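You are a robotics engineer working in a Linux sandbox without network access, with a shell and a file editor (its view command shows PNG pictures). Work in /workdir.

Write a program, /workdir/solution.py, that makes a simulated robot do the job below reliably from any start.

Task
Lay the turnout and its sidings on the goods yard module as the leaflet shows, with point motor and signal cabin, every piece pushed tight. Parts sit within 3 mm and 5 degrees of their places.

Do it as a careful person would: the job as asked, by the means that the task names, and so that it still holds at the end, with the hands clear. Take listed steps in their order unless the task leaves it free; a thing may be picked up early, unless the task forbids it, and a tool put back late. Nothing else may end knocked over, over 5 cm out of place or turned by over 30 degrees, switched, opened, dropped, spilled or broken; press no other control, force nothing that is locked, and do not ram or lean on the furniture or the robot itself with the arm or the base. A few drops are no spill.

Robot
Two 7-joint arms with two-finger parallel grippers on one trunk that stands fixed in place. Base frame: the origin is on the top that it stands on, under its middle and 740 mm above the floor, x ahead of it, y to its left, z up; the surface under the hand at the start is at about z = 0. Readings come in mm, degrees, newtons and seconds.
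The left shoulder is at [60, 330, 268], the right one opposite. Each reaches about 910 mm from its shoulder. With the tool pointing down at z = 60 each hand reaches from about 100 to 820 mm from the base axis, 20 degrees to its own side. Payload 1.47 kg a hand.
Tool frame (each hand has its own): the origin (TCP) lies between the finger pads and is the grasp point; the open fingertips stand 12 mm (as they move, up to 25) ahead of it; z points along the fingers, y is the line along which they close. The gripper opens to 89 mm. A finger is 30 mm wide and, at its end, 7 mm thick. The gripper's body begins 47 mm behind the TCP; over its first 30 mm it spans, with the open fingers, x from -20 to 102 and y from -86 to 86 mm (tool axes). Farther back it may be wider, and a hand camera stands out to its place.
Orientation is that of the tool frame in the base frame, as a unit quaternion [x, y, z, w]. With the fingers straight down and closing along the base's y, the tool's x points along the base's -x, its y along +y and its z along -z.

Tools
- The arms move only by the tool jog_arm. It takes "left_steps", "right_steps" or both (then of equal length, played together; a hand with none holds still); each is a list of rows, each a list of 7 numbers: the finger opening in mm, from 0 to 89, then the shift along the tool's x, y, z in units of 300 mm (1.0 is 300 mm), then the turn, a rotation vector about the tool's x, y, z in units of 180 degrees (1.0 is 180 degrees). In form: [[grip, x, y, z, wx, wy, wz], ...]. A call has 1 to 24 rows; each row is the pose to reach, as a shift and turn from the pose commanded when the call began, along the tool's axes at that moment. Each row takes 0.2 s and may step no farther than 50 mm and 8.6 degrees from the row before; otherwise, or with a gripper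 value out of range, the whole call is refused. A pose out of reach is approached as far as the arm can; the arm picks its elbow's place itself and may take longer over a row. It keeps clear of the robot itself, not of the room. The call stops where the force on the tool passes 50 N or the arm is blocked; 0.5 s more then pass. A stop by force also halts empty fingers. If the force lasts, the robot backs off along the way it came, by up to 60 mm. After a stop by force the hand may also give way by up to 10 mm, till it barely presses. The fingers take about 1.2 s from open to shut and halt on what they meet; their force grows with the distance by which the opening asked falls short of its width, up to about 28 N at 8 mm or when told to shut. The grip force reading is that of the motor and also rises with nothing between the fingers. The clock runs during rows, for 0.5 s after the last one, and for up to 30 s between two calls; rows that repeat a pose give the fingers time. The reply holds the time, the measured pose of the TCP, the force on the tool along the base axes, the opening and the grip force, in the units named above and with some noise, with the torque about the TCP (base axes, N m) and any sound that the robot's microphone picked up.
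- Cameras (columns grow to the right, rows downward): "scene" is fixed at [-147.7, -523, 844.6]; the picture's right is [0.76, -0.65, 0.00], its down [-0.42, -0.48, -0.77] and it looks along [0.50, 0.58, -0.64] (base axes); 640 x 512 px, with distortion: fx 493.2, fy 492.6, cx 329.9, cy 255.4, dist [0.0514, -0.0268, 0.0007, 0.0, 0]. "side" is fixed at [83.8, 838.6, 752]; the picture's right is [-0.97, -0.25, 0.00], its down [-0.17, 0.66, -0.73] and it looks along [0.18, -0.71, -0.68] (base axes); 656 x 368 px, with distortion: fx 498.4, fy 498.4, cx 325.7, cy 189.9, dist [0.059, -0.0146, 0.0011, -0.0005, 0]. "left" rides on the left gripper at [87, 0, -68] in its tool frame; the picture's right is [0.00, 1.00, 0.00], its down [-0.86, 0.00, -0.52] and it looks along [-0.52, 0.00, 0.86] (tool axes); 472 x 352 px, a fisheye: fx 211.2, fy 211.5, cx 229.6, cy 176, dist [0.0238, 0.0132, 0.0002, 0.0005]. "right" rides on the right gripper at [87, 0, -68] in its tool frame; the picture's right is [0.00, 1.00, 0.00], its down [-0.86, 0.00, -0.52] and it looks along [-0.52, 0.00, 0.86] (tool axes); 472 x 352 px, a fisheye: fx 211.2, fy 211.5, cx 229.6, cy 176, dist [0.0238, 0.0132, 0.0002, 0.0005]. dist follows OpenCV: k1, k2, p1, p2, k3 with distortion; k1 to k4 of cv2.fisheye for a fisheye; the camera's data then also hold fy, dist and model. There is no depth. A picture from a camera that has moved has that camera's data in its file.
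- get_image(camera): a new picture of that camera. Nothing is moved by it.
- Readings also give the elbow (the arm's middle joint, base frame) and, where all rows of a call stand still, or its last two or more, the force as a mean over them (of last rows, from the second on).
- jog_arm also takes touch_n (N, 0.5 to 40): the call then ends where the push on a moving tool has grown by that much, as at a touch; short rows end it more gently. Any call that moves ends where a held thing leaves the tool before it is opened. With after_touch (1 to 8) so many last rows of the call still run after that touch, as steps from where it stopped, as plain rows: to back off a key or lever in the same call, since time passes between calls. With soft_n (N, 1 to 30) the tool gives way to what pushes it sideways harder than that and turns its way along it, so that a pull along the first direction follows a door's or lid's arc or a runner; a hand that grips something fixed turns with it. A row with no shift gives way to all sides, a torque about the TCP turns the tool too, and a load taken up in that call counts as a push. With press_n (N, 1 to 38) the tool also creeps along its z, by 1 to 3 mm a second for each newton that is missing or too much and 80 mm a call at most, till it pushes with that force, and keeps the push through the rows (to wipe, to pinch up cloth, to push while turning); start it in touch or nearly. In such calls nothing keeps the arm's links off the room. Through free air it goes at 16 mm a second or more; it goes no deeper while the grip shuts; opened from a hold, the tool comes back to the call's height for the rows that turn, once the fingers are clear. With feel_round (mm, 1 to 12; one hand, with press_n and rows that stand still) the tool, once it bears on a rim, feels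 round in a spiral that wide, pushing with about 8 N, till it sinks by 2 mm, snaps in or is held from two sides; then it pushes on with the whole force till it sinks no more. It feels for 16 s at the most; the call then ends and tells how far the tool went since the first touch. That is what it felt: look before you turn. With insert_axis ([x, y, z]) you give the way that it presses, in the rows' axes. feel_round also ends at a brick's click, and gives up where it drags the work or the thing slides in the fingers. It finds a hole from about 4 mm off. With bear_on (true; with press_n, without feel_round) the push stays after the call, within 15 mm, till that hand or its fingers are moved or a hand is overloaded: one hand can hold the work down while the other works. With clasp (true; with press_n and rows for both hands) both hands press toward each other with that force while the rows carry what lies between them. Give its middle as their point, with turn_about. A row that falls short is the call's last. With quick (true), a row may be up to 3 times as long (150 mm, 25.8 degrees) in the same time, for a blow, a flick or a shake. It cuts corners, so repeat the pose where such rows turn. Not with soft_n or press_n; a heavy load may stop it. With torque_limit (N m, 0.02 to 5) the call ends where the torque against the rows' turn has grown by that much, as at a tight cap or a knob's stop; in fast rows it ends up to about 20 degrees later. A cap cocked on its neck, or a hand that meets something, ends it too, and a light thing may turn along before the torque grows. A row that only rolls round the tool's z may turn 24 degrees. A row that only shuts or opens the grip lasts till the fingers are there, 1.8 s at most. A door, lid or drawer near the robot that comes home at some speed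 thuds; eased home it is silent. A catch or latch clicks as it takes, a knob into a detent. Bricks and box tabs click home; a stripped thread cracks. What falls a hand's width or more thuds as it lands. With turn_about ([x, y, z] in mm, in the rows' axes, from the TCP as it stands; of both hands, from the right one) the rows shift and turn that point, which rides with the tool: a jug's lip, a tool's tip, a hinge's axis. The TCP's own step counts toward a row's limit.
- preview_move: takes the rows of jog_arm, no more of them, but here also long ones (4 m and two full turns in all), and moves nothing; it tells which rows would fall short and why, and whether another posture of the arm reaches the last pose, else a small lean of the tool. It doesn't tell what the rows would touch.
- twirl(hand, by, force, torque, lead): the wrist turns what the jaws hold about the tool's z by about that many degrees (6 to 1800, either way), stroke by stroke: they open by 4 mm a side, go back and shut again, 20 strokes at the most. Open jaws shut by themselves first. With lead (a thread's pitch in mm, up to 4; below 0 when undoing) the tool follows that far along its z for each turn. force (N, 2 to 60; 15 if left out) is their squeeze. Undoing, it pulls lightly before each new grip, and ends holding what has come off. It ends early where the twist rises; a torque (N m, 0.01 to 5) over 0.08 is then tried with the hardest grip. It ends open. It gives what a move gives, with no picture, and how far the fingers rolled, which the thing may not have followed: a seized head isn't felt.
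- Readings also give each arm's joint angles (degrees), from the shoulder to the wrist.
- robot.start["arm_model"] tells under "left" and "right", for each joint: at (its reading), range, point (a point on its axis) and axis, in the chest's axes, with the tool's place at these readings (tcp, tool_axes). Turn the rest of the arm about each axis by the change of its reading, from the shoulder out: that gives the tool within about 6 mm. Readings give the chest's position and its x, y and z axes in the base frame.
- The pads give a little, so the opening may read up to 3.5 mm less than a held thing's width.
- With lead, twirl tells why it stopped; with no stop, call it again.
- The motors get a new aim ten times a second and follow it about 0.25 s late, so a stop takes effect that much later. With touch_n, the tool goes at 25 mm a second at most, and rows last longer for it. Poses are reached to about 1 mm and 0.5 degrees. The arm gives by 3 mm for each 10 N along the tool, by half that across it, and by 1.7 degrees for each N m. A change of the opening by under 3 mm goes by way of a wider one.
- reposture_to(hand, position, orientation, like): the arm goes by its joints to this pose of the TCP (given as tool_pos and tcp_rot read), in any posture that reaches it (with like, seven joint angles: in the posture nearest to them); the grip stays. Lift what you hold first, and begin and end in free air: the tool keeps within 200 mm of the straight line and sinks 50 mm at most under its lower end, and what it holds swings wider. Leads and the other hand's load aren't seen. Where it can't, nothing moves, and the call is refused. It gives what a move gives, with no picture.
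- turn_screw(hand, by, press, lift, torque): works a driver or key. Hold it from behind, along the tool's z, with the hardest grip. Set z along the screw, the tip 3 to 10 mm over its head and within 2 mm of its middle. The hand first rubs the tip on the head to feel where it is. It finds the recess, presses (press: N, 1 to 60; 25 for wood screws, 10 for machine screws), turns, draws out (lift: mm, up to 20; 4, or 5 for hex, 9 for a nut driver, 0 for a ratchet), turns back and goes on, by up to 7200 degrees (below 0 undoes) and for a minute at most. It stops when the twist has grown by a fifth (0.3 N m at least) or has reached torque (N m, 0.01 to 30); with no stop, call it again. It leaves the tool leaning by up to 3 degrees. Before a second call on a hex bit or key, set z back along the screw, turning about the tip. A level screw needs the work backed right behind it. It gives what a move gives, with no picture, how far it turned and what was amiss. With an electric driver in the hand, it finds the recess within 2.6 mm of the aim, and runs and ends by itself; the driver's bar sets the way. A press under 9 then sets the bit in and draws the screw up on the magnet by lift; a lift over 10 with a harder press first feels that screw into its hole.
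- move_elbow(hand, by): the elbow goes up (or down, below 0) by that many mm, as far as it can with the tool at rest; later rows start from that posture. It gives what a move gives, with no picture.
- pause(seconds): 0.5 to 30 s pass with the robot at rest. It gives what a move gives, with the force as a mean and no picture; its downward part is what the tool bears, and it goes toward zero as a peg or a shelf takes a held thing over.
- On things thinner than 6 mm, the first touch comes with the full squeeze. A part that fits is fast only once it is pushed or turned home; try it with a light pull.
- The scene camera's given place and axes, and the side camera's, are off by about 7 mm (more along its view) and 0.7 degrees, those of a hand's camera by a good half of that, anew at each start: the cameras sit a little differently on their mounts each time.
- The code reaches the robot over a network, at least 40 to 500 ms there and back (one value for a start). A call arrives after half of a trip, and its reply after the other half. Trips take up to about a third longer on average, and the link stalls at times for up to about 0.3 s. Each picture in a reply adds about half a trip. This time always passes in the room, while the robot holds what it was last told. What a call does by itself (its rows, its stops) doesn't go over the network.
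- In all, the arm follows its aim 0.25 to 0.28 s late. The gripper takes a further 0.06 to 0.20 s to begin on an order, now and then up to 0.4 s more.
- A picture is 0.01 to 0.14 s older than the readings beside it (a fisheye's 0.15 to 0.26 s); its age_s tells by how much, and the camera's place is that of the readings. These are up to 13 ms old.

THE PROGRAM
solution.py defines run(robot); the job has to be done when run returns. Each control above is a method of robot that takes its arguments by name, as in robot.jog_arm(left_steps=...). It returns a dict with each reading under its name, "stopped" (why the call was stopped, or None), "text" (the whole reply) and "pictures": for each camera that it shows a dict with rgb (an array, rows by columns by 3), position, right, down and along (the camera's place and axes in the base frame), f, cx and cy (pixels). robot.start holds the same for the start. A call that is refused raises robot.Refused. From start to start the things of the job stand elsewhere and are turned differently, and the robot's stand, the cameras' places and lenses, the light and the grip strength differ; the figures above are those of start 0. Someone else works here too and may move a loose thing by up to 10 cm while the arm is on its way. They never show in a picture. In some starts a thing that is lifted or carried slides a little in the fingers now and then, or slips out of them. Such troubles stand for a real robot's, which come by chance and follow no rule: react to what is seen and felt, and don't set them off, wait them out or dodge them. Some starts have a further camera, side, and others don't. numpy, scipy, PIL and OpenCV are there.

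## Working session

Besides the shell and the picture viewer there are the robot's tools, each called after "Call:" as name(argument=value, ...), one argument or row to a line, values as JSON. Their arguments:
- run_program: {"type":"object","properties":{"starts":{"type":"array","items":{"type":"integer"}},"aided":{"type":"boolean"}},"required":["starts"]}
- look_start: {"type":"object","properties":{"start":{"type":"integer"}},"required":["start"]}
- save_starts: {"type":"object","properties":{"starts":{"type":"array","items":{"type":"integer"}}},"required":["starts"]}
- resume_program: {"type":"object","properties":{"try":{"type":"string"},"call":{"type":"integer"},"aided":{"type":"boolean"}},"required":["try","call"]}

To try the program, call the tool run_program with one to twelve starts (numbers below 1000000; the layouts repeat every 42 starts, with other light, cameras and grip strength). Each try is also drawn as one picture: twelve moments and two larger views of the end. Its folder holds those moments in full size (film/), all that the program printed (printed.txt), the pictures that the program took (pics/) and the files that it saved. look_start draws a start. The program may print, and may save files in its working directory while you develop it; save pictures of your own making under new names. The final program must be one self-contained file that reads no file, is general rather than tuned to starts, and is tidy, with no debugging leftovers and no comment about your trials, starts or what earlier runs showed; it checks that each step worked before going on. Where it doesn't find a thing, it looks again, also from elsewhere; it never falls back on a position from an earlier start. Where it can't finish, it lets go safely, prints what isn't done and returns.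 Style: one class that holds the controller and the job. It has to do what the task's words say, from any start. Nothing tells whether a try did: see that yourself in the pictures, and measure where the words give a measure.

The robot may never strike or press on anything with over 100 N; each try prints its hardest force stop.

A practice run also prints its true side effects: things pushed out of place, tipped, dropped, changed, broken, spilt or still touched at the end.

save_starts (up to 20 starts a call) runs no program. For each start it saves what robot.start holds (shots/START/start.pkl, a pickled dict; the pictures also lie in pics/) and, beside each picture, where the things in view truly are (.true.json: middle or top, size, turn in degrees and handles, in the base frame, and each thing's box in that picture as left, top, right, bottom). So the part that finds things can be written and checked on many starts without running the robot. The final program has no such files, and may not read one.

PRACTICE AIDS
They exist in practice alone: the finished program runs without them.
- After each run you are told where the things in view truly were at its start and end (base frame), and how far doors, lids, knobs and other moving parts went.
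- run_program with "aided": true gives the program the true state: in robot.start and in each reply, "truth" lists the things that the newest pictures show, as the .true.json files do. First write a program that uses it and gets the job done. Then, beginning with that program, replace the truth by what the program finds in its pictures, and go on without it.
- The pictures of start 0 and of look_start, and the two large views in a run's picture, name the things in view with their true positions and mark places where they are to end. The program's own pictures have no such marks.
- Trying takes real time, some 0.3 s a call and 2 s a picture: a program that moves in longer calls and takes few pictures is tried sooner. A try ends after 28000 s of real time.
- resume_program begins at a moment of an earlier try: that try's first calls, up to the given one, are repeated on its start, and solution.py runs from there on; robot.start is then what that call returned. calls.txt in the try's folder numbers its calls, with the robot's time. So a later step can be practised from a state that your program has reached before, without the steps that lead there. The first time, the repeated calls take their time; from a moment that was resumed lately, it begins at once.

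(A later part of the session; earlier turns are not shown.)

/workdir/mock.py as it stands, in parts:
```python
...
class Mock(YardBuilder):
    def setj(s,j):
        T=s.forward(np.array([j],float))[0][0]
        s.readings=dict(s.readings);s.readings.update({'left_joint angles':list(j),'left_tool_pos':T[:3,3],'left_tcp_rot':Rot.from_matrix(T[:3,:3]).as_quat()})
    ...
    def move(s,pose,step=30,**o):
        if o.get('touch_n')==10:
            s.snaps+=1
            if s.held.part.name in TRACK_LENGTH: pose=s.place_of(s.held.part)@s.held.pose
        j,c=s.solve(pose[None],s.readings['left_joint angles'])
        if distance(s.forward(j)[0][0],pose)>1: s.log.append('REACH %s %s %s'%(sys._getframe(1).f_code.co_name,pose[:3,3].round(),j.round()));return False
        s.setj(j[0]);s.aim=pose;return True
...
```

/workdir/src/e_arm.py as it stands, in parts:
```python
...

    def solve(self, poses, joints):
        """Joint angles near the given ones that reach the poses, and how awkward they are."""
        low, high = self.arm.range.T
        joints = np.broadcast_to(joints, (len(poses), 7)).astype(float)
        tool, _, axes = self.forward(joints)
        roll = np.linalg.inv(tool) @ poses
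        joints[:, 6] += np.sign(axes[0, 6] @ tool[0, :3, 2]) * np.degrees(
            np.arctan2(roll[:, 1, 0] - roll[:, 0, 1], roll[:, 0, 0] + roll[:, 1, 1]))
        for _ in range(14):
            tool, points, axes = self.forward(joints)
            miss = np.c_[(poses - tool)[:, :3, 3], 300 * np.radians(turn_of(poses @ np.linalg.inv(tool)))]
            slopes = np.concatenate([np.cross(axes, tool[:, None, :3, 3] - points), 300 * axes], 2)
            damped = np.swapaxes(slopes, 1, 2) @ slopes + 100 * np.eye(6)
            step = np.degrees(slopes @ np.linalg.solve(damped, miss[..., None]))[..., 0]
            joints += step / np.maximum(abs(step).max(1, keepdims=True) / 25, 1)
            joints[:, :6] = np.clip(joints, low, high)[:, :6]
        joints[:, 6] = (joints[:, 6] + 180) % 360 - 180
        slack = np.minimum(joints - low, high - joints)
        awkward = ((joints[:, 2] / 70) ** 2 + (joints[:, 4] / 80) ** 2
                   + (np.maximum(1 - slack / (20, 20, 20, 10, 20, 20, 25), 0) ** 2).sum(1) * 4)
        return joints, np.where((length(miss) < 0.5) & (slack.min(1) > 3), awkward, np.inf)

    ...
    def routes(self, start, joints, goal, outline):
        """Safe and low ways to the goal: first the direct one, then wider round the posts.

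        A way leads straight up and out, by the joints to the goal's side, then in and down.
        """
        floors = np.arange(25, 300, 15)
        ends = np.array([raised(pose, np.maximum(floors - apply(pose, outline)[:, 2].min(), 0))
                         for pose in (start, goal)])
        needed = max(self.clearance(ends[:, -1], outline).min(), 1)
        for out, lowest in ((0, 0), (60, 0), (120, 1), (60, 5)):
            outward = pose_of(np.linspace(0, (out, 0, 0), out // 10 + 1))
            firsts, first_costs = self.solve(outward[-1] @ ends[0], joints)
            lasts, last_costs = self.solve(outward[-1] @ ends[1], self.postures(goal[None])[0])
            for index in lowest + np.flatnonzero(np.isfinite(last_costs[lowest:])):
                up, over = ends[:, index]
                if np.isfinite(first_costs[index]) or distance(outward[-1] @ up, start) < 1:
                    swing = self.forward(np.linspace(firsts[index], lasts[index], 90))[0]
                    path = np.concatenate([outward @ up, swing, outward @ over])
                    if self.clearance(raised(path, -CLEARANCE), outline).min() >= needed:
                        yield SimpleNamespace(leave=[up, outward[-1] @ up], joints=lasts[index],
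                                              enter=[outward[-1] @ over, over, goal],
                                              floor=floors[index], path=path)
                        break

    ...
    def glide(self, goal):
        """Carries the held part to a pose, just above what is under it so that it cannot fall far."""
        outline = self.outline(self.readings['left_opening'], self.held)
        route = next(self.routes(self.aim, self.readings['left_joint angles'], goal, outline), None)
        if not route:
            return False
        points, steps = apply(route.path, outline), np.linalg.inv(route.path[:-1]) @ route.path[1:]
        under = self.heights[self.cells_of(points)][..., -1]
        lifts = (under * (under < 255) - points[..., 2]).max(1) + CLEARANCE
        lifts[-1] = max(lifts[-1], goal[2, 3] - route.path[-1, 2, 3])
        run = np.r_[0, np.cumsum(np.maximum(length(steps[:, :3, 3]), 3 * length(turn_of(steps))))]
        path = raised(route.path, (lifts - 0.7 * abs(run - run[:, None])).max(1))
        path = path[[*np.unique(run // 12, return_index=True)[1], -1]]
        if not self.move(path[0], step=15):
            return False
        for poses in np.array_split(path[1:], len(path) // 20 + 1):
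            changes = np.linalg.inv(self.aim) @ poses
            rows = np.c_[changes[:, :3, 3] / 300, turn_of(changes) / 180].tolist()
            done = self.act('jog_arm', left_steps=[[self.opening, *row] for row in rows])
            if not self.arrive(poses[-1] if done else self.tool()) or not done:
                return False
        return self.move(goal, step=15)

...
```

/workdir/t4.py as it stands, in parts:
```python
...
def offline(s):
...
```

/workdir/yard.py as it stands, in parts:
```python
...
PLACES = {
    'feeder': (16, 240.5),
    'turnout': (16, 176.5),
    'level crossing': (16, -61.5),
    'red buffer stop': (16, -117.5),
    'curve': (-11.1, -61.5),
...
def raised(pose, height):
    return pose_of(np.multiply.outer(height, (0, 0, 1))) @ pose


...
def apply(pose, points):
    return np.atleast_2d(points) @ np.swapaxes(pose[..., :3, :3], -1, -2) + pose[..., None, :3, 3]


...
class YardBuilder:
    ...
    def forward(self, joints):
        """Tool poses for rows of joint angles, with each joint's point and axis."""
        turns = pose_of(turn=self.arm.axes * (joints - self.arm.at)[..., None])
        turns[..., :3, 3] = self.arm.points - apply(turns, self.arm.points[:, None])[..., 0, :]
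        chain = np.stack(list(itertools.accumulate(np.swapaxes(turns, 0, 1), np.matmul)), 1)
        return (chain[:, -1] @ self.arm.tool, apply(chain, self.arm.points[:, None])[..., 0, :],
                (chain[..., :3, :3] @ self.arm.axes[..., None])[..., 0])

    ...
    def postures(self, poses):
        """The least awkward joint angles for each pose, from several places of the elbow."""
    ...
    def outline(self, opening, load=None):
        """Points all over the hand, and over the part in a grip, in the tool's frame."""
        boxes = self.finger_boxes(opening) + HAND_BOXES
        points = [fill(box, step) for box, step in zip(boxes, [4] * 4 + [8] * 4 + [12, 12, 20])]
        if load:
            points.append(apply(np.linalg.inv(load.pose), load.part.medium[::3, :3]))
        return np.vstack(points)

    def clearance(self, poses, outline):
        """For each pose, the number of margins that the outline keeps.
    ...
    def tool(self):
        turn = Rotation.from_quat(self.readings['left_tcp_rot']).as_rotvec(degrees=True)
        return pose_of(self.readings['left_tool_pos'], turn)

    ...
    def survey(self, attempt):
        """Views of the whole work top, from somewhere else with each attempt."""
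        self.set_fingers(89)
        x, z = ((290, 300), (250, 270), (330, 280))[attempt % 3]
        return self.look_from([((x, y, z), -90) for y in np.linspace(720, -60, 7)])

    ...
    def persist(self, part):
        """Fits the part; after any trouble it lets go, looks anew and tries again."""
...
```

```bash
cd /workdir; cat src/class.txt src/b_models.py src/c_camera.py
```

```text
class YardBuilder:
    """Finds the board and the parts with the left hand's camera and fits the parts in order."""

    def __init__(self, robot):
        self.robot, self.readings = robot, robot.start
        self.aim, self.opening = self.tool(), 89
        self.held, self.failures = None, []
        self.snaps = self.pops = 0

        self.lens = robot.start['pictures']['left']
        camera = frame_of([self.lens[axis] for axis in ('right', 'down', 'along')], self.lens['position'])
        self.mount = np.linalg.inv(self.tool()) @ camera

        chest = frame_of(robot.start['chest axes'], robot.start['chest position'])
        arm = {key: np.array(value) for key, value in robot.start['arm_model']['left'].items()}
        self.arm = SimpleNamespace(at=arm['at'], range=arm['range'], points=apply(chest, arm['point']),
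                                   axes=arm['axis'] / length(arm['axis'])[:, None] @ chest[:3, :3].T,
                                   tool=chest @ frame_of(arm['tool_axes'], arm['tcp']))
        other_shoulder = robot.start['arm_model']['right']['point'][0]
        self.posts = np.vstack([self.arm.points[0], apply(chest, [(0, 0, 0), other_shoulder])])
        self.posts[:, 2] = 0
        self.open_fingers = np.vstack([fill(box, 20) for box in self.finger_boxes(89)])

        self.parts = {name: self.model(name) for name in ['stub', *PLACES]}
        self.board = self.table_tint = self.clutter = self.room = self.heights = None

    # ---------------------------------------------------------------- models of the parts

    @staticmethod
    def track_middle(name, run):
        """Sideways offset of the turnout's branch, or of the curve, so far from the pins."""
        if name == 'turnout':
            return -np.interp(run, [0, 30, 64, 104, 144, 238], [0, 0.6, 2.8, 6.2, 12, 27.2])
        if name == 'curve':
            return -BRANCH_SLOPE * (run - np.maximum(run - 66, 0) ** 2 / 148)
        return 0 * run

    def carve(self, name):
        """The part as a block of voxels that hold their material, and that block's corner."""
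        size = TRACK_LENGTH.get(name, 22)
        corner = np.array([-41, -size - 2, -1])
        axes = [np.arange(low + VOXEL / 2, high, VOXEL) for low, high in zip(corner, (16, 24, 47))]
        x, y, z = np.meshgrid(*axes, indexing='ij', sparse=True)
        voxels = np.zeros([len(axis) for axis in axes], np.uint8)

        def paint(material, where):
            voxels[np.broadcast_to(where, voxels.shape)] = MATERIALS.index(material)

        def span(value, low, high):
            return (value > low) & (value < high)

        if name == 'point motor':
            paint('black', (abs(x) < 7) & (abs(y) < 21) & span(z, 0, 14))
            paint('copper', (np.hypot(x, z - 14) < 4) & span(abs(y), 4.5, 17.5))
            paint('rod', span(x, -20, 0) & (abs(y) < 0.5) & span(z, 15, 16))
            paint('steel', (abs(x) < 7) & (abs(y) < 2) & span(z, 14, 17))
        elif name == 'signal cabin':
            walls = (abs(x) < 12) & (abs(y) < 20)
            panes = (x < -11) & (abs(y) < 18.5) & (abs(abs(y) % 6.3 - 3.15) < 2.4)
            panes = panes | (abs(y) > 19) & (span(x, -10, -5) | span(x, -3.5, 1.5))
            door = (x < -11) & span(y, 8, 14)
            paint('brick', walls & span(z, 0, 18))
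            paint('cream', walls & span(z, 19, 36))
            paint('window', walls & (span(z, 18, 19) | panes & span(z, 26, 34.5)
                                     | door & span(z, 0, 13)))
            eaves = np.minimum(14 - abs(x), 22 - abs(y))
            paint('roof', (eaves > 0) & span(z, 36, 37 + eaves * 8 / 14))
        else:
            near = self.track_middle(name, -y)
            far = near if name == 'curve' else 0 * y
            run = -y - BRANCH_SLOPE * x if name == 'curve' else -y
            body = (run > 0) & (-y < size)
            across = np.minimum(abs(x - near), abs(x - far))
            rails = (abs(abs(x - near) - 5) < 0.5) | (abs(abs(x - far) - 5) < 0.5)
            paint('block', body & span(x, near - 11, far + 11) & span(z, 0, 14.5))
            paint('track', body & (z > 14) & ((across < 8.5) & (z < 15.5) | rails & (z < TRACK_HEIGHT)))
            if name != 'stub':
                radius = np.minimum(1.8, run + PIN_LENGTH + 1.2)
                paint('brass', span(run, -PIN_LENGTH, 0) & (np.hypot(across - 6.5, z - 7) < radius))
            if name == 'feeder':
                paint('green', span(x, 7, 11) & span(run, 25, 39) & span(z, 14.5, 19.5))
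            elif name == 'level crossing':
                paint('deck', (abs(x) < 10.5) & span(run, 15, 41) & span(z, 14.5, 17))
            elif name == 'red buffer stop':
                paint('red', (abs(x) < 9) & span(run, 26, 29.5) & span(z, 21, 26.5))
            elif name == 'concrete buffer stop':
                paint('concrete', (abs(x) < 8.5) & span(run, 31, 44) & span(z, 14.5, 28))
                paint('yellow', (abs(x) < 9) & span(run, 28.5, 31) & span(z, 20.5, 25.5))
        return voxels, corner

    def model(self, name):
        """The part's surface as patches of three sizes; a row is place, area vector, material."""
        voxels, corner = self.carve(name)
        skins = {1: [], 2: [], 7: []}
        for axis, sign in itertools.product(range(3), (1, -1)):
            faces = np.argwhere((voxels > 0) & (np.roll(voxels, -sign, axis) == 0))
            normal = sign * np.eye(3)[axis]
            places, material = corner + (faces + 0.5 + normal / 2) * VOXEL, voxels[tuple(faces.T)]
            for cell, rows in skins.items():
                key = ((places - corner) // cell).astype(int) @ [1 << 24, 1 << 15, 1 << 6] + material
                _, first, patch, count = np.unique(key, True, True, True)
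                middles = np.stack([np.bincount(patch, value) / count for value in places.T], 1)
                rows.append(np.c_[middles, np.outer(count * VOXEL ** 2, normal), material[first]])
        fine, medium, coarse = (np.vstack(rows) for rows in skins.values())
        solid = corner + (np.argwhere(voxels) + 0.5) * VOXEL
        return SimpleNamespace(name=name, voxels=voxels, corner=corner, fine=fine, medium=medium,
                               coarse=coarse, middle=solid.mean(0), long=np.ptp(solid[:, 1]) > 100,
                               pose=None, views=[], perched=False, snapped=False, seated=False)

    # ---------------------------------------------------------------- the hand's camera

    def pixels(self, points):
        """Where points given in the camera's frame appear in its fisheye picture."""
        radius = np.hypot(points[..., 0], points[..., 1]) + 1e-6
        angle = np.arctan2(radius, points[..., 2])
        square, (k1, k2, k3, k4) = angle * angle, map(float, self.lens['dist'])
        scale = angle * (1 + square * (k1 + square * (k2 + square * (k3 + square * k4)))) / radius
        return np.stack([points[..., 0] * scale * self.lens['f'] + self.lens['cx'],
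                         points[..., 1] * scale * self.lens['fy'] + self.lens['cy']], -1)

    def project(self, view, points):
        camera = view.tool @ self.mount
        return self.pixels((points - camera[:3, 3]) @ camera[:3, :3])

    def eye(self, view):
        return (view.tool @ self.mount)[:3, 3]

    def sample(self, view, image, points):
        """The image's values at a two-dimensional array of points in the room."""
        where = self.project(view, points).astype(np.float32)
        return cv2.remap(image, where, None, cv2.INTER_LINEAR)

    def make_view(self, rgb, tool, opening):
        """A picture as brightness and two tints, with the hand's state when it was taken."""
        red, green, blue = np.log(rgb.astype(np.float32) + 8).transpose(2, 0, 1)
        colour = np.dstack([green, red - blue, green - (red + blue) / 2])
        view = SimpleNamespace(tool=tool, opening=opening, colour=colour, odds=None)
        self.mark_clear(view)
        return view

    def mark_clear(self, view):
        """Marks the pixels that show neither the robot nor the rim of the lens."""
        rows, columns = np.indices(view.colour.shape[:2])
        down = (rows - self.lens['cy']) / self.lens['f']
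        right = (columns - self.lens['cx']) / self.lens['f']
        clear = ((np.hypot(down, right) < 1) & (down < 0.55)).astype(np.uint8)
        bodies = [apply(view.tool, fill(box, 8)) for box in self.finger_boxes(view.opening)]
        rings = yawed(np.arange(0, 360, 15))[:, None, :3, 0] * POST_RADIUS + grid([0], [0], [0, 60, 120])[0]
        bodies += [rings.reshape(-1, 3) + post for post in self.posts]
        for body in bodies:
            points = apply(np.linalg.inv(view.tool @ self.mount), body)
            if (points[:, 2] > 0).any():
                outline = cv2.convexHull(self.pixels(points[points[:, 2] > 0]).astype(np.int32))
                cv2.fillConvexPoly(clear, outline, 0)
        view.clear = cv2.erode(clear, disc(2), borderValue=0).astype(np.float32)

    def relative_colour(self, view):
        """The picture with the table's tint and the local light level taken out."""
        colour = view.colour - np.float32([0, *self.table_tint])
        light, tint, green = cv2.resize(colour, None, fx=0.25, fy=0.25,
                                        interpolation=cv2.INTER_AREA).transpose(2, 0, 1)
        ground = (abs(tint + 0.08) < 0.17) & (abs(green + 0.02) < 0.06) & (view.clear[::4, ::4] > 0)
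        level = overall = np.percentile(light[ground] if ground.any() else light, 65)
        for _ in range(3):
            weight = (ground & (light > level - 0.22)).astype(np.float32)
            level = ((cv2.GaussianBlur(weight * light, (0, 0), 6) + 0.01 * overall)
                     / (cv2.GaussianBlur(weight, (0, 0), 6) + 0.01))
        colour[..., 0] -= cv2.resize(level, colour.shape[1::-1])
        return colour

    def material_odds(self, view):
        """For each material and pixel, the log odds of that material against bare ground.

        The first layer instead holds the odds of anything at all but bare ground.
        """
        if view.odds is None:
            colour = self.relative_colour(view)
            fit = []
            for shades in COLOURS.values():
                fit.append(sum(share / np.prod(spread) / (
                    1 + (((colour - np.float32(mean)) / np.float32(spread)) ** 2).sum(-1) / 6) ** 4.5
                    for share, mean, spread in shades))
            top = grid(np.linspace(-1, 1, 130), np.linspace(-1, 1, 600), [1]).reshape(-1, 3) * BOARD
            on_board = self.silhouette(view, apply(self.board, top))
            on_board = np.clip(cv2.blur(on_board, (5, 5)), 0.002, 0.998)
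            ground = on_board * fit[1] + (1 - on_board) * fit[0]
            fit[0] = np.full_like(ground, 60)
            view.odds = np.log((np.float32(fit) + FLOOR) / np.float32(ground + FLOOR)).clip(-3, 3)
            view.odds[[MATERIALS.index(material) for material in TELLTALES]] *= 3
        return view.odds

    def silhouette(self, view, points):
        mask = np.zeros(view.clear.shape, np.float32)
        column, row = np.round(self.project(view, points)).astype(int).T
        inside = (row >= 0) & (row < mask.shape[0]) & (column >= 0) & (column < mask.shape[1])
        mask[row[inside], column[inside]] = 1
        return cv2.morphologyEx(mask, cv2.MORPH_CLOSE, np.ones((5, 5), np.uint8))

    def find_spot(self, view, point, sign, reach):
        """Pixel of a brass peg (sign 1) or a bluish screw (sign -1) near a point, or None."""
        steps = np.arange(-reach - 8, reach + 8.1, 0.5)
        offsets = grid(steps, steps, [0])[:, :, 0]
        ray = point - self.eye(view)
        if -ray[2] < 0.72 * length(ray) or self.sample(view, view.clear, point + offsets).min() < 1:
            return None
        tint = sign * self.sample(view, view.colour, point + offsets)[..., 1]
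        tint = cv2.GaussianBlur(tint, (0, 0), 2)
        ring = disc(14) - np.pad(disc(11), 3)
        contrast = (tint - cv2.dilate(tint, ring)) * (length(offsets) <= reach)
        peak = np.unravel_index(contrast.argmax(), contrast.shape)
        if contrast[peak] < 0.03:
            return None
        distance = length(offsets - offsets[peak])
        tint -= np.median(tint[(distance > 5.5) & (distance < 7)])
        weight = np.clip(tint / tint[peak] - 0.25, 0, 0.4) * (distance < 5.5)
        return self.project(view, point + np.tensordot(weight, offsets) / weight.sum())

    def find_table_tint(self, views):
        patch = grid(np.arange(130, 300, 3), np.arange(-100, 350, 3), [0])[:, :, 0]
        self.table_tint = np.median(np.vstack([
            self.sample(view, view.colour, patch)[self.sample(view, view.clear, patch) == 1]
            for view in views]), 0)[1:]

    def find_board(self, views):
        """Rough pose of the board, from a rectangle of its colour seen from above."""
        plan = grid(np.arange(150, 650, 2), np.arange(-450, 950, 2), [BOARD[2]])[:, :, 0]
        total = weights = 1e-3
        for view in views:
            tint = cv2.GaussianBlur(view.colour, (0, 0), 1)[..., 1:] - self.table_tint
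            alike = np.exp(-(((tint - COLOURS['board'][0][1][1:]) / (0.07, 0.04)) ** 2).sum(-1))
            rays = plan - self.eye(view)
            weight = self.sample(view, view.clear, plan) * (rays[..., 2] / length(rays)) ** 6
            total, weights = total + weight * self.sample(view, alike, plan), weights + weight
        evidence = np.float32(total / weights - 0.5) * (weights > 0.02)
        around = grid(np.arange(-190, 191, 2), np.arange(-310, 311, 2), [0])[:, :, 0]
        fits = []
        for yaw in np.arange(-20, 20.1, 0.5):
            outside = (abs(around @ yawed(yaw)[:3, :3]) - BOARD)[..., :2].max(-1)
            kernel = np.float32(np.clip(-outside, -1, 1) * (outside < 10))
            match = cv2.filter2D(evidence, -1, kernel / abs(kernel).sum(),
                                 borderType=cv2.BORDER_CONSTANT)
            fits.append((2 * match.max(), *plan.reshape(-1, 3)[match.argmax(), :2], yaw))
        quality, x, y, yaw = max(fits)
        self.board = pose_of((x, y, 0), (0, 0, yaw))
        return quality > 0.5

    def calibrate(self, views):
        """Fits the board's pose and the camera's mount together to the screws and pegs."""
        marks, board, mount = np.array(SCREWS + PEGS), self.board, self.mount

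        def misses(change):
            self.mount = mount @ pose_of(change[:3], change[3:6])
            self.board = board @ pose_of((*change[6:8], 0), (0, 0, change[8]))
            places = apply(self.board, marks)
            errors = [self.project(view, places[mark]) - pixel for view, mark, pixel in sightings]
            return np.concatenate(errors + [change[:3] / 20, change[3:6] / 2, change[6:] / 100])

        change = np.zeros(9)
        for reach in (11, 5, 3):
            sightings = [(view, mark, self.find_spot(view, place, 1 if mark >= len(SCREWS) else -1, reach))
                         for view in views for mark, place in enumerate(apply(self.board, marks))]
            sightings = [sighting for sighting in sightings if sighting[2] is not None]
            change = least_squares(misses, change, loss='soft_l1', f_scale=0.3).x
            errors = misses(change)
        for view in views:
            self.mark_clear(view)
        return len(sightings) >= 24 and np.median(abs(errors)) < 0.5

    @staticmethod
    def fingertip(opening):
        """How far the fingertips stand ahead of the TCP; their links swing as they close."""
        return np.sqrt(55 ** 2 - (opening / 2 - 9) ** 2) - 29.7

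    def finger_boxes(self, opening):
        """Pad, rib, link and knuckle of both fingers as pairs of corners in the tool's frame."""
        tip, inner = self.fingertip(opening), opening / 2
        return [((-half, side * near, tip - top), (half, side * far, tip - bottom))
                for half, near, far, bottom, top in ((15, inner, inner + 7.5, 0, 38),
                                                     (9, inner + 7, inner + 13.5, 8, 38),
                                                     (16, inner + 2, inner + 22, 38, 53),
                                                     (18, inner + 4, inner + 40, 51, 75))
                for side in (1, -1)]
```

```bash
cd /workdir; cat src/d_find.py; cat dev.py x3.py mock.py tail.py build.py sm.sh lg.sh
```

```text
    # ---------------------------------------------------------------- finding the parts

    def others(self, part):
        """Points all over the known parts but this one."""
        return np.vstack([apply(other.pose, other.fine[:, :3]) for other in self.parts.values()
                          if other is not part and other.pose is not None])

    def unexplained(self, view, part):
        """Mask of the pixels that show neither the robot nor another known part."""
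        return view.clear * (1 - cv2.dilate(self.silhouette(view, self.others(part)), disc(1)))

    def evidence(self, view, part):
        """The view's material odds where the part may show, which is over others if it is perched."""
        return self.material_odds(view) * (view.clear if part.perched else self.unexplained(view, part))

    def visible(self, part, patches, pose, view):
        """Those patches that face the camera and are not hidden by the part itself."""
        rays = apply(np.linalg.inv(pose), self.eye(view)) - patches[:, :3]
        facing = (rays * patches[:, 3:6]).sum(1) > 0
        patches, rays = patches[facing], rays[facing] / length(rays[facing])[:, None]
        start = patches[:, :3] + 0.3 * np.sign(patches[:, 3:6]) - part.corner
        cells = (start + np.arange(0.5, 30, 0.8)[:, None, None] * rays) // VOXEL
        cells = np.clip(cells.astype(int), 0, np.array(part.voxels.shape) - 1)
        return patches[~part.voxels[tuple(cells.T)].any(1)]

    def support(self, view, odds, patches, poses):
        """Summed odds under the patches for each pose, and the pixels that they cover."""
        into_camera = np.float32(np.linalg.inv(view.tool @ self.mount) @ poses)
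        patches = np.float32(patches)
        places = apply(into_camera, patches[:, :3])
        areas = patches[:, 3:6] @ np.swapaxes(into_camera[:, :3, :3], 1, 2)
        covered = np.maximum(-np.einsum('ijk,ijk->ij', places, areas), 0)
        covered *= self.lens['f'] ** 2 / np.einsum('ijk,ijk->ij', places, places) ** 1.5
        where = self.pixels(places)
        height, width = view.clear.shape
        where = np.float32(np.clip(where, 0, (width - 1, height - 1)))
        counted = covered * cv2.remap(view.clear, where, None, cv2.INTER_NEAREST)
        where[..., 1] += height * patches[:, 6]
        found = cv2.remap(odds.reshape(-1, width), where, None, cv2.INTER_LINEAR)
        return (covered * found).sum(1), counted.sum(1)

    def refine(self, part, pose, sights, spread, rough=False):
        """Best pose near a guess, given pairs of a view and its evidence.

        spread tells how far the part may be shifted along and turned about the base's axes.
        """
        free, mean = np.flatnonzero(spread), np.zeros(6)
        covariance = np.diag(np.square(spread, dtype=float)[free])
        pivot = pose_of(apply(pose, part.middle)[0])
        random = np.random.default_rng(0)

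        def moved(change):
            return pivot @ pose_of(change[..., :3], change[..., 3:]) @ np.linalg.inv(pivot) @ pose

        def score(poses):
            return np.sum([self.support(view, odds, patches, poses)
                           for (view, odds), patches in zip(sights, shown)], 0)

        for skin in [part.coarse] if rough else [part.medium, part.medium if part.long else part.fine]:
            shown = [self.visible(part, skin, moved(mean), view) for view, _ in sights]
            for _ in range(3 + 2 * len(free)):
                steps = np.zeros((6 * len(free), 6))
                steps[:, free] = random.multivariate_normal(0 * free, covariance, len(steps))
                steps = np.vstack([steps, -steps])
                doubt = (5 if rough else 40) * length((mean + steps)[:, free] / np.take(spread, free)) ** 2
                best = steps[np.argsort(doubt - score(moved(mean + steps))[0])[:2 * len(free)]]
                mean += best.mean(0)
                covariance = 0.55 * covariance + 0.45 * best[:, free].T @ best[:, free] / len(best)
        total, pixels = score(moved(mean)[None])[:, 0]
        return SimpleNamespace(pose=moved(mean), score=total, quality=total / (pixels + 50))

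    def occupied(self, views, points, unseen=0):
        """For a two-dimensional array of points, the share of views that show no bare ground there."""
        votes, weights = np.zeros((2, *points.shape[:2]))
        for view in views:
            rays = points - self.eye(view)
            weight = self.sample(view, view.clear, points) * (rays[..., 2] / length(rays)) ** 4
            taken = cv2.blur(np.float32(self.material_odds(view)[0] > 0), (3, 3))
            votes += weight * self.sample(view, taken, points)
            weights += weight
        return np.float32((votes + 0.02 * unseen) / (weights + 0.02))

    def has_gone(self, part, views):
        """Whether the views show bare ground where a loose part was."""
        if part.seated or part.pose is None:
            return False
        points = apply(part.pose, part.coarse[:, :3])[None]
        return any(self.occupied([view], points, unseen=1).mean() < 0.4 for view in views)

    def on_ground(self, points):
        """The points of the table or the board under these."""
        on_board = (abs(apply(np.linalg.inv(self.board), points)) < BOARD)[..., :2].all(-1)
        return np.concatenate([points[..., :2], BOARD[2] * on_board[..., None]], -1)

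    def resting(self, part, turn=(0, 0, 0)):
        """The part, turned so, lying on the ground with its middle over the origin."""
        pose = pose_of(turn=turn) @ pose_of(-part.middle)
        return raised(pose, -apply(pose, part.medium[:, :3])[:, 2].min())

    def crowding(self, view, part, pose):
        """How much of a ring around the part shows anything but ground and known parts."""
        shape = self.silhouette(view, apply(pose, part.fine[:, :3]))
        ring = (cv2.dilate(shape, disc(6)) > cv2.dilate(shape, disc(2))) & (view.clear > 0)
        strange = self.material_odds(view)[0] * self.unexplained(view, part) > 0.5
        return strange[ring].sum() / (ring.sum() + 1)

    def search(self, part, views, cells, blobs, rest):
        """Best fit of the part with its middle on one of the cells, which lie in numbered blobs."""
        sights = [(view, self.evidence(view, part)) for view in views]
        ranks = length(cells[:, None] - [self.eye(view) for view in views]).argsort(1).argsort(1)
        turned = yawed(np.arange(0, 360, 6 if part.long else 15)) @ rest
        poses = pose_of(cells)[:, None] @ turned
        patches = part.coarse[part.coarse[:, 3:6] @ rest[2, :3] > -1]
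        patches = patches[length(patches[:, 3:6]) > 6][::3 if part.long else 1]
        sums = np.zeros((2, *poses.shape[:2]))
        for (view, odds), rank in zip(sights, ranks.T):
            near = np.flatnonzero(rank < 3)
            for batch in (near[first:first + 20] for first in range(0, len(near), 20)):
                found = self.support(view, odds, patches, poses[batch].reshape(-1, 4, 4))
                sums[:, batch] += np.reshape(found, (2, -1, len(turned)))
        quality, fits = sums[0] / (sums[1] + 50), []
        while len(fits) < 5 and quality.max() > (fits[0].quality - 1 if fits else -np.inf):
            cell, yaw = np.unravel_index(quality.argmax(), quality.shape)
            near = [sight for sight, rank in zip(sights, ranks[cell]) if rank < 3]
            blob = np.flatnonzero(blobs == blobs[cell])
            yaws = yaw - np.arange(0, len(turned), len(turned) // (2 if part.long else 4))
            fit = max((self.refine(part, poses[blob[quality[blob, yaw].argmax()], yaw], near,
                                   (5, 5, 0, 0, 0, 6), rough=True) for yaw in yaws),
                      key=lambda fit: fit.quality)
            fit.quality -= 4 * np.mean([self.crowding(view, part, fit.pose) for view, _ in near])
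            fit.quality -= 0.7 * (self.room[self.cells_of(cells[cell])] == CLUTTER_HEIGHT)
            fits = sorted(fits + [fit], key=lambda fit: -fit.quality)
            quality[blob] = -np.inf
        return fits[0]

    def find_parts(self, views):
        """Finds the loose parts in a survey, surest first, and maps the other things about."""
        plan = self.on_ground(grid(np.arange(-10, 540, 3), np.arange(-330, 900, 3), [0])[:, :, 0])
        taken = cv2.blur(self.occupied(views, plan + (0, 0, 8)), (3, 3))
        across, along, _ = np.moveaxis(apply(np.linalg.inv(self.board), plan), -1, 0)
        taken[across > BOARD[0] - 5] = 0
        for part in self.parts.values():
            part.pose, part.perched = part.pose if part.seated else None, False
        rounds = [(names, RESTS[:1]) for names in (['turnout'], ['curve'], PLACES, PLACES, PLACES)]
        for names, rests in rounds + [(PLACES, RESTS[1:])]:
            free = np.uint8((taken > 0.5) & (self.gap_to_parts(plan) > 4))
            depth = cv2.distanceTransform(free, cv2.DIST_L2, 3)
            ridge = (depth > cv2.dilate(depth, disc(2)) - 0.5) & (depth > 0) & (depth < 10)
            ridge &= abs(along) < 400
            blobs = cv2.connectedComponents(free)[1][ridge]
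            fits = [(self.search(part, views, plan[ridge], blobs, self.resting(part, rest)), part)
                    for part in map(self.parts.get, names) if part.pose is None and ridge.any()
                    for rest in rests]
            for fit, part in sorted(fits, key=lambda pair: -pair[0].quality):
                if (part.pose is None and fit.quality > 0.8
                        and self.gap_to_parts(apply(fit.pose, part.middle))[0] > 5):
                    part.pose = fit.pose
        for part in self.parts.values():
            if part.pose is None:
                self.find_perch(part, views, plan[::2, ::2])
        self.clutter = plan[(taken > 0.65) & (self.gap_to_parts(plan) > 12)]
        self.map_room()

    def find_perch(self, part, views, plan):
        """Looks for a part that is not on the ground on top of the others."""
        cells = plan[self.gap_to_parts(plan) < 5] + (0, 0, TRACK_HEIGHT)
        part.perched = True
        fit = max((self.search(part, views, cells, cells[:, :2] // 30 @ (1000, 1), self.resting(part, rest))
                   for rest in RESTS[:3]), key=lambda fit: fit.quality)
        if fit.quality > 1.2:
            part.pose = fit.pose

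    def gap_to_parts(self, points, but=None):
        """How far each point is from the nearest known part, seen from above."""
        return cKDTree(self.others(but)[:, :2]).query(points[..., :2], distance_upper_bound=20)[0]

    def sight(self, part, views, flips=(0,)):
        """Brings the part's pose up to date from close views; it has to be about where it was."""
        sights = [(view, self.evidence(view, part)) for view in views]
        centre = part.pose @ pose_of(part.middle)
        turns = pose_of(turn=np.outer(flips, upward(part.pose) @ centre[:3, :3]))
        fit = max((self.refine(part, guess, sights, (3, 3, 0, 0, 0, 3))
                   for guess in centre @ turns @ pose_of(-part.middle)), key=lambda fit: fit.score)
        if fit.quality < 0.8:
            raise Trouble(f'the {part.name} is not where it was')
        part.pose, part.views = fit.pose, views

    def find_rest(self, part, views):
        """Tells from close views on which of its sides the part lies, and whether it leans."""
        part.perched = (self.gap_to_parts(apply(part.pose, part.coarse[:, :3]), part) < 1).mean() > 0.15
        sights = [(view, self.evidence(view, part)) for view in views]
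        steps = np.arange(-12, 13, 4)
        cells = self.on_ground(apply(part.pose, part.middle) + grid(steps, steps, [0]).reshape(-1, 3))
        if part.perched:
            cells = np.vstack([cells + (0, 0, height) for height in np.linspace(0, TRACK_HEIGHT, 3)])
        fits = []
        for rest in RESTS[::5] if part.long else RESTS:
            rough = self.search(part, views, cells, np.zeros(len(cells)), self.resting(part, rest))
            fits.append(self.refine(part, rough.pose, sights, (3, 3, 0, 0, 0, 3)))
        fits[0].score *= 1.03
        fits.sort(key=lambda fit: -fit.score)
        leaning = max((self.refine(part, fit.pose, sights, (4, 4, 5, 14, 14, 5)) for fit in fits[:3]),
                      key=lambda fit: fit.score)
        part.pose = (leaning if part.perched or leaning.score > 1.1 * fits[0].score else fits[0]).pose



import pickle, time
np.set_printoptions(suppress=True, linewidth=200, precision=1)
class Dev(YardBuilder):
    def __init__(s, robot):
        s.shots = []; s.out = open('log.txt', 'w'); s.tag = ''
        super().__init__(robot)
        class Spy:
            Refused = robot.Refused
            def __getattr__(_, n):
                def call(**k):
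                    try: return getattr(robot, n)(**k)
                    except robot.Refused as e: s.say('   ??', k.get('position') and np.round(k['position']), str(e)[:200]); raise
                return call
        s.robot = Spy()
    def say(s, *a): print(*a, file=s.out, flush=True)
    def act(s, control, **k):
        aim = s.aim.copy()
        if control == 'jog_arm': r = k['left_steps'][-1]; aim = aim @ pose_of(np.array(r[1:4]) * 300, np.array(r[4:]) * 180)
        old = s.readings
        try:
            ok = super().act(control, **k)
            if s.readings is old: s.say('   !! refused', control)
            return ok
        except Trouble as t: s.say('   !!', t); raise
        finally:
            l = s.readings; snd = [t.replace('(left hand): the force on the tool changed by as much as was asked; the commanded pose now','')[:150] for t in l['text'].split('\n') if not t.startswith(('left_', 'right_', 'chest', 'clock', 'left joints'))]
            if control != 'pause' or snd: s.say('  ', control[:3], '%.0f' % l['clock'], {a: b for a, b in k.items() if a in ('touch_n', 'press_n')} or '', l['left_tool_pos'], (s.tool() - aim)[:3, 3] if control == 'jog_arm' else (np.array(k['like']) - l[k['hand'] + '_joint angles']).__abs__().max().round() if 'like' in k else '', np.round(l['left_joint angles']).astype(int), 'F', l['left_wrist_force'], 'o', l['left_opening'], snd or '')
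    def make_view(s, rgb, tool, opening):
        s.shots.append(dict(rgb=rgb, tool=tool, opening=opening, tag=s.tag, held=s.held and (s.held.part.name, s.held.pose), poses={n: p.pose for n, p in s.parts.items()}))
        v = super().make_view(rgb, tool, opening); v.n = len(s.shots) - 1; return v
    def brief(s, p): return '%s(%.1f %.1f %.1f)' % (p.name[:3], *apply(p.pose, (p.fine[:, :3].min(0) + p.fine[:, :3].max(0)) / 2)[0, :2], np.degrees(np.arctan2(p.pose[1, 0], p.pose[0, 0]))) if p.pose is not None else p.name + ' NONE'
    def find_parts(s, *a, **k):
        super().find_parts(*a, **k); s.say('FOUND board', s.board[:2, 3], turn_of(s.board)[2].round(2), *[s.brief(p) for p in s.parts.values() if not p.seated])
    def refine(s, part, pose, sights, *a, **k):
        f = super().refine(part, pose, sights, *a, **k)
        if not k.get('rough'):
            d = np.linalg.inv(pose) @ f.pose; e = np.linalg.inv(s.place_of(part)) @ f.pose
            s.say(' fit', part.name[:3], [v.n for v, _ in sights], 'q%.2f s%.0f' % (f.quality, f.score), 'd', apply(d, part.middle)[0] - part.middle, turn_of(d), *(('off', apply(e, part.middle)[0] - part.middle, turn_of(e)[2].round(1)) if length(e[:3, 3]) < 40 else ()))
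        return f
    def grasp(s, g):
        part = g.part; P = part.pose @ g.pose; s.say('GRASP', s.brief(part), 'yaw %.0f' % np.degrees(np.arctan2(-P[0, 1], P[1, 1])), 'lean %.0f' % np.degrees(np.arctan2(P[2, 0], -P[2, 2])), 'w%.1f o%.1f cost%.1f' % (g.width, g.gap, g.cost), g.centre, 'to', g.target[:2, 3])
        super().grasp(g)
    def find_rest(s, part, views):
        super().find_rest(part, views); s.say('REST', part.pose[2, :3].round(2).tolist(), apply(part.pose, part.middle)[0], part.perched)
    def drag(s, part):
        s.say('DRAG', s.brief(part)); super().drag(part); s.say(' dragged to', s.brief(part))
    def glide(s, goal):
        ok = super().glide(goal)
        if not ok: s.say('GLIDEFAIL')
        return ok
    def fit(s, part, unsure):
        s.tag = part.name; s.say('==', part.name)
        try: super().fit(part, unsure)
        except Trouble as t: s.say('TROUBLE', t); raise
    def inspect(s, tol):
        s.tag = 'inspect'; s.say('== inspect'); super().inspect(tol); s.say('OFFSETS', *[s.offset_of(s.parts[n]) for n in LAST_CHECKS])
def resumed(robot, s):
    now = robot.start; robot.start = pickle.load(open(f'/workdir/shots/{s}/start.pkl', 'rb'))
    b = Dev(robot); b.readings = now; b.aim = b.tool(); return b
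def dump(b):
    import resource
    b.say('cpu', time.process_time(), resource.getrusage(0).ru_maxrss // 1000)
    pickle.dump(dict(shots=b.shots, lens={k: v for k, v in b.lens.items() if k != 'rgb'}, mount=b.mount, board=b.board, tint=b.table_tint), open('shots.pkl', 'wb'))
def run(robot):
    b = Dev(robot)
    try: b.run()
    finally: dump(b)
class Dropper(Dev):
    dropped = set()
    def act(s, control, **k):
        rows = k.get('left_steps', [])
        if s.held and s.held.part.name not in s.dropped and __import__('sys')._getframe(1).f_code.co_name == 'glide':
            part = s.held.part; rnd = np.random.default_rng(int(abs(s.aim[1, 3]) * 1000)); R = np.array(rows)
            M = apply(s.aim @ pose_of(R[:, 1:4] * 300, R[:, 4:] * 180) @ np.linalg.inv(s.held.pose), part.middle)[:, 0]
            edge = M[:, 0] - (s.board[0, 3] - 62)
            bad = np.flatnonzero(((edge > -30) & (edge < 5)) | (s.gap_to_parts(M, part) < 12))
            if len(bad):
                s.dropped.add(part.name); i = rnd.choice(bad); s.held = None; s.opening = min(s.opening + 17, 89)
                rows = rows[:i + 1] + [[s.opening, *rows[i][1:]]] * 4
                super().act(control, left_steps=rows[-24:] if len(rows) <= 24 else rows[:24]); s.aim = s.tool()
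                s.say('DROP', part.name, M[i])
                raise Trouble(f'dropped the {part.name}')
        return super().act(control, **k)
def run(robot):
    b = Dropper(robot)
    try: b.run()
    finally: dump(b)
# kinematic mock: planning only
from t4 import *
import random
class Mock(YardBuilder):
    def setj(s,j):
        T=s.forward(np.array([j],float))[0][0]
        s.readings=dict(s.readings);s.readings.update({'left_joint angles':list(j),'left_tool_pos':T[:3,3],'left_tcp_rot':Rot.from_matrix(T[:3,:3]).as_quat()})
    def act(s,c,**k):
        if c=='jog_arm' and 'press_n' not in k:
            last=np.eye(4)
            for r in k['left_steps']:
                D=pose_of(np.array(r[1:4])*300,np.array(r[4:])*180);d=np.linalg.inv(last)@D;last=D
                if length(d[:3,3])>50 or length(turn_of(d))>8.6: s.log.append('STEP %.0f %.1f'%(length(d[:3,3]),length(turn_of(d))))
                j,_=s.solve((s.aim@D)[None],s.readings['left_joint angles']);s.setj(j[0]);s.rows+=1
                if not np.isfinite(_[0]): s.log.append('lim%s'%j.round());return False
        return True
    rows=0
    def move(s,pose,step=30,**o):
        if o.get('touch_n')==10:
            s.snaps+=1
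            if s.held.part.name in TRACK_LENGTH: pose=s.place_of(s.held.part)@s.held.pose
        j,c=s.solve(pose[None],s.readings['left_joint angles'])
        if distance(s.forward(j)[0][0],pose)>1: s.log.append('REACH %s %s %s'%(sys._getframe(1).f_code.co_name,pose[:3,3].round(),j.round()));return False
        s.setj(j[0]);s.aim=pose;return True
    def reposture(s,h,pose,j):
        s.setj(j);s.high=max(s.high,pose[2,3] if s.held else 0);return True
    def travel(s,g):
        ok=super().travel(g)
        if not ok: s.log.append('noway %s from %s to %s'%(sys._getframe(1).f_code.co_name,s.aim[:3,3].round(),g[:3,3].round()))
        return ok
    def set_fingers(s,o):
        s.opening=o;s.readings=dict(s.readings,left_opening=max(o,s.w))
    def grasp(s,g):
        s.w=g.width;s.cost=max(s.cost,g.cost)
        if distance(g.target,s.place_of(g.part))>40:s.log.append('aside %s %.1f'%(g.part.name[:3],g.cost))
        try: super().grasp(g)
        finally: s.w=0
    def look(s): return None
    def sight(s,*a,**k): pass
    def find_rest(s,*a): pass
    def crowding(s,*a): return 0
    def has_gone(s,*a): return False
    def find_parts(s,*a): s.map_room()
    def fit(s,p,unsure):
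        try: super().fit(p,unsure)
        except Trouble as t: s.log.append(str(t));raise
def scatter(b,rnd,n):
    for name in rnd.sample(list(PLACES),n):
        p=b.parts[name];old=p.pose;p.pose=None
        for _ in range(200):
            a=rnd.uniform(0,6.28);r=rnd.uniform(30,100);c=pose_of(apply(old,p.middle)[0])
            q=pose_of((r*np.cos(a),r*np.sin(a),0))@c@yawed(rnd.uniform(-30,30))@np.linalg.inv(c)@old;P=apply(q,p.coarse[:,:3])
            if b.gap_to_parts(P).min()>12 and length(P[:,None,:2]-b.posts[:,:2]).min()>78 and P[:,0].max()<b.board[0,3]-70 and P[:,0].min()>70: old=q;break
        p.pose=old
    b.map_room()
if __name__=='__main__':
  import io,contextlib
  for s in map(int,sys.argv[1:]):
    b=offline(s%42);b.__class__=Mock;b.log=[];b.w=b.high=b.cost=0;t=time.time()
    if s>=42: scatter(b,random.Random(s),4)
    b.setj(b.readings['left_joint angles']);b.aim=b.tool();b.survey(0)
    try:
        with contextlib.redirect_stdout(io.StringIO()):
            for n in PLACES: b.persist(b.parts[n])
        b.inspect(2)
    except Trouble as e: b.log.append('FAIL '+str(e))
    print(s,'%.0fs rows %.0f cost %.1f'%(time.time()-t,b.rows,b.cost),*b.log,sep=' | ',flush=True)


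def run(robot):
    YardBuilder(robot).run()
import glob,sys,os
def source(extra=''):
    fs=sorted(glob.glob('/workdir/src/[a-y]_*.py'));t=open(fs[0]).read().replace('#COLOURS\n',open('/workdir/src/colours.txt').read())
    return t+open('/workdir/src/class.txt').read()+''.join(open(f).read() for f in fs[1:])+extra
def load():
    import types;m=types.ModuleType('yard');open('/workdir/yard.py','w').write(source());exec(compile(source(),'/workdir/yard.py','exec'),m.__dict__);return m
if __name__=='__main__':
    open('/workdir/solution.py','w').write(source(''.join(open(f).read() for f in sys.argv[1:])))
#!/bin/bash
# one line per try: sounds, troubles, number of pushes
for f in runs/$1_*/log.txt; do echo $(dirname $f | sed 's/.*start//'): $(grep -E "^==|heard|TROUBLE|touch_n': 1[05]|press_n|refused|OFFSETS|^cpu|REST|out of reach|^DRAG|GLIDEFAIL|^DROP" $f | sed -E "s/^== (...).*/|\1/; s/^DRAG.*/DRAG/; s/^DROP.*/DROP/; s/^REST \[-?0.0, -?0.0, 1.0\].*False/r/; s/^REST (\[[^]]*\]).* ([A-Z])[a-z]*$/R\1\2/; s/^TROUBLE (the )?(.{0,28}).*/T(\2)/; s/^ +(...) .*heard: ([a-z, ]+).*/\2/; s/.*press_n.*/FEEL/; s/.*touch_n': 15.*/P15/; s/.*touch_n.*stopped in.*/x/; s/.*out of reach.*/REACH/; /touch_n/d; s/ +!! refused.*/REF/; s/^cpu ([0-9]+)[.0-9]*/cpu \1/; s/snap/s/" | tr '\n' ' ' | sed 's/ \+/ /g; s/\[ /[/g'); done
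#!/bin/bash
# lg.sh run start from-pattern lines [all]
f=runs/$1_start$2/log.txt
if [ -z "$5" ]; then grep -E "^==|GRASP|heard|TROUBLE|touch_n': 1[08]|press_n|fit|HOLD|cpu|!!|FOUND|stopped" $f; else cat $f; fi | sed -E 's/\[ *-?[0-9]+( +-?[0-9]+){6}\]//; s/stopped in row/row/; s/  lies on the row.*//; s/ +/ /g; s/touch_n/t/' | cut -c1-200 | awk "/$3/{p=1} p" | head -$4
```

```bash
cd /workdir; python - <<'E'
import re
p='src/e_arm.py'; t=open(p).read()
t=t.replace('''    def solve(self, poses, joints):
        """Joint angles near the given ones that reach the poses, and how awkward they are."""''','''    def solve(self, poses, joints, reserve=3):
        """Joint angles near the given ones that reach the poses, and how awkward they are."""''')
t=t.replace("(slack.min(1) > 3), awkward","(slack.min(1) >= reserve), awkward")
t=t.replace("self.solve(outward[-1] @ ends[0], joints)","self.solve(outward[-1] @ ends[0], joints, reserve=-5)")
t=t.replace('''        if not self.move(path[0], step=15):
            return False
''','''        joints = self.readings['left_joint angles']
        for pose in path:
            joints, awkward = self.solve(pose[None], joints)
            if awkward[0] == np.inf:
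                return False
        if not self.move(path[0], step=15):
            return False
''')
open(p,'w').write(t)
E
export OMP_NUM_THREADS=1; (python mock.py 23 0 14 > /tmp/a.txt 2>&1 &  python mock.py 18 11 2 > /tmp/b.txt 2>&1; wait); cat /tmp/a.txt /tmp/b.txt
```

```text
23 | 61s rows 146 cost 6.4 | aside fee 5.0 | aside poi 2.8
0 | 53s rows 112 cost 7.4
14 | 58s rows 166 cost 5.2 | noway look_at from [485. 278.  96.] to [297. 321.  97.] | noway look_at from [485. 278.  96.] to [256. 377.  87.] | noway look_at from [485. 278.  96.] to [229. 357.  94.] | noway look_at from [485. 278.  96.] to [272. 335.  72.] | noway look_at from [485. 278.  96.] to [277. 355.  87.]
18 | 57s rows 142 cost 5.2 | aside fee 4.2
11 | 47s rows 144 cost 6.6 | aside poi 2.8
2 | 40s rows 151 cost 7.6
```

```bash
cd /workdir; export OMP_NUM_THREADS=1; cat > /tmp/d1.py <<'E'
import sys; sys.path.insert(0,'/workdir')
from mock import *
import io,contextlib
class M2(Mock):
    def travel(s,g):
        j=np.array(s.readings['left_joint angles']);a=s.aim.copy()
        ok=super().travel(g)
        if not ok:
            print('J',j.round(), s.arm.range.T)
            o=s.outline(s.readings['left_opening'],s.held);floors=np.arange(25,300,15)
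            ends=np.array([raised(p,np.maximum(floors-apply(p,o)[:,2].min(),0)) for p in (a,g)])
            f,fc=s.solve(ends[0],j,reserve=-5);l,lc=s.solve(ends[1],s.postures(g[None])[0])
            print(fc.round(1),lc.round(1));print(f[[0,3,8]].round(),l[[0,3,8]].round())
            for i in (0,3,6,9):
                sw=s.forward(np.linspace(f[i],l[i],90))[0];print(i,s.clearance(raised(sw,-12),o)[::4],sw[::20,:3,3].round().tolist())
            raise SystemExit
        return ok
s=14
b=offline(s%42);b.__class__=M2;b.log=[];b.w=b.high=b.cost=0
b.setj(b.readings['left_joint angles']);b.aim=b.tool();b.survey(0)
for n in PLACES: print(n);b.persist(b.parts[n])
E
python /tmp/d1.py
```

```text
feeder
turnout
level crossing
red buffer stop
curve
concrete buffer stop
point motor
signal cabin
J [ 173.   -5. -149.  143.  106.  -15.  -87.] [[-175. -116. -175.   -3. -175.  -95. -175.]
 [ 175.  118.  175.  181.  175.  178.  175.]]
[ 9.5  9.5  9.5  9.1  7.3  7.   7.3  7.8  9.3 11.9  inf  inf  inf  inf  inf  inf  inf  inf  inf] [0.1 0.1 0.1 0.1 0.  0.  0.  0.  0.  0.  0.  0.  0.  0.  0.  0.  0.  0.  0. ]
[[ 173.   -5. -149.  143.  106.  -15.  -87.]
 [ 172.   -5. -148.  142.  109.  -15.  -90.]
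 [ 144.    1. -131.  127.  166.  -25. -156.]] [[  2. -37.   0. 172.   0.  45. 152.]
 [  2. -37.   0. 172.   0.  45. 152.]
 [  2. -47.   0. 165.   0.  62. 152.]]
0 [4 4 0 0 0 0 0 0 0 0 4 4 4 4 4 4 4 4 4 4 4 4 4] [[485.0, 278.0, 96.0], [459.0, 238.0, 47.0], [422.0, 186.0, 72.0], [379.0, 183.0, 120.0], [328.0, 257.0, 113.0]]
3 [4 4 1 0 0 0 0 0 0 4 4 4 4 4 4 4 4 4 4 4 4 4 4] [[485.0, 278.0, 97.0], [462.0, 239.0, 50.0], [426.0, 188.0, 75.0], [382.0, 184.0, 123.0], [329.0, 257.0, 114.0]]
6 [4 4 4 4 3 2 1 2 3 4 4 4 4 4 4 4 4 4 4 4 4 4 4] [[485.0, 278.0, 142.0], [513.0, 276.0, 105.0], [501.0, 214.0, 145.0], [431.0, 182.0, 200.0], [339.0, 247.0, 165.0]]
9 [4 4 4 4 3 0 0 0 0 0 3 4 4 4 4 4 4 4 4 4 4 4 4] [[485.0, 278.0, 187.0], [536.0, 314.0, 140.0], [546.0, 247.0, 188.0], [463.0, 188.0, 260.0], [345.0, 240.0, 214.0]]
```

```bash
cd /workdir; sed -i 's/if awkward\[0\] == np.inf:/if awkward[0] > 6:/' src/e_arm.py; python build.py dev.py
```

```text
(no output)
```

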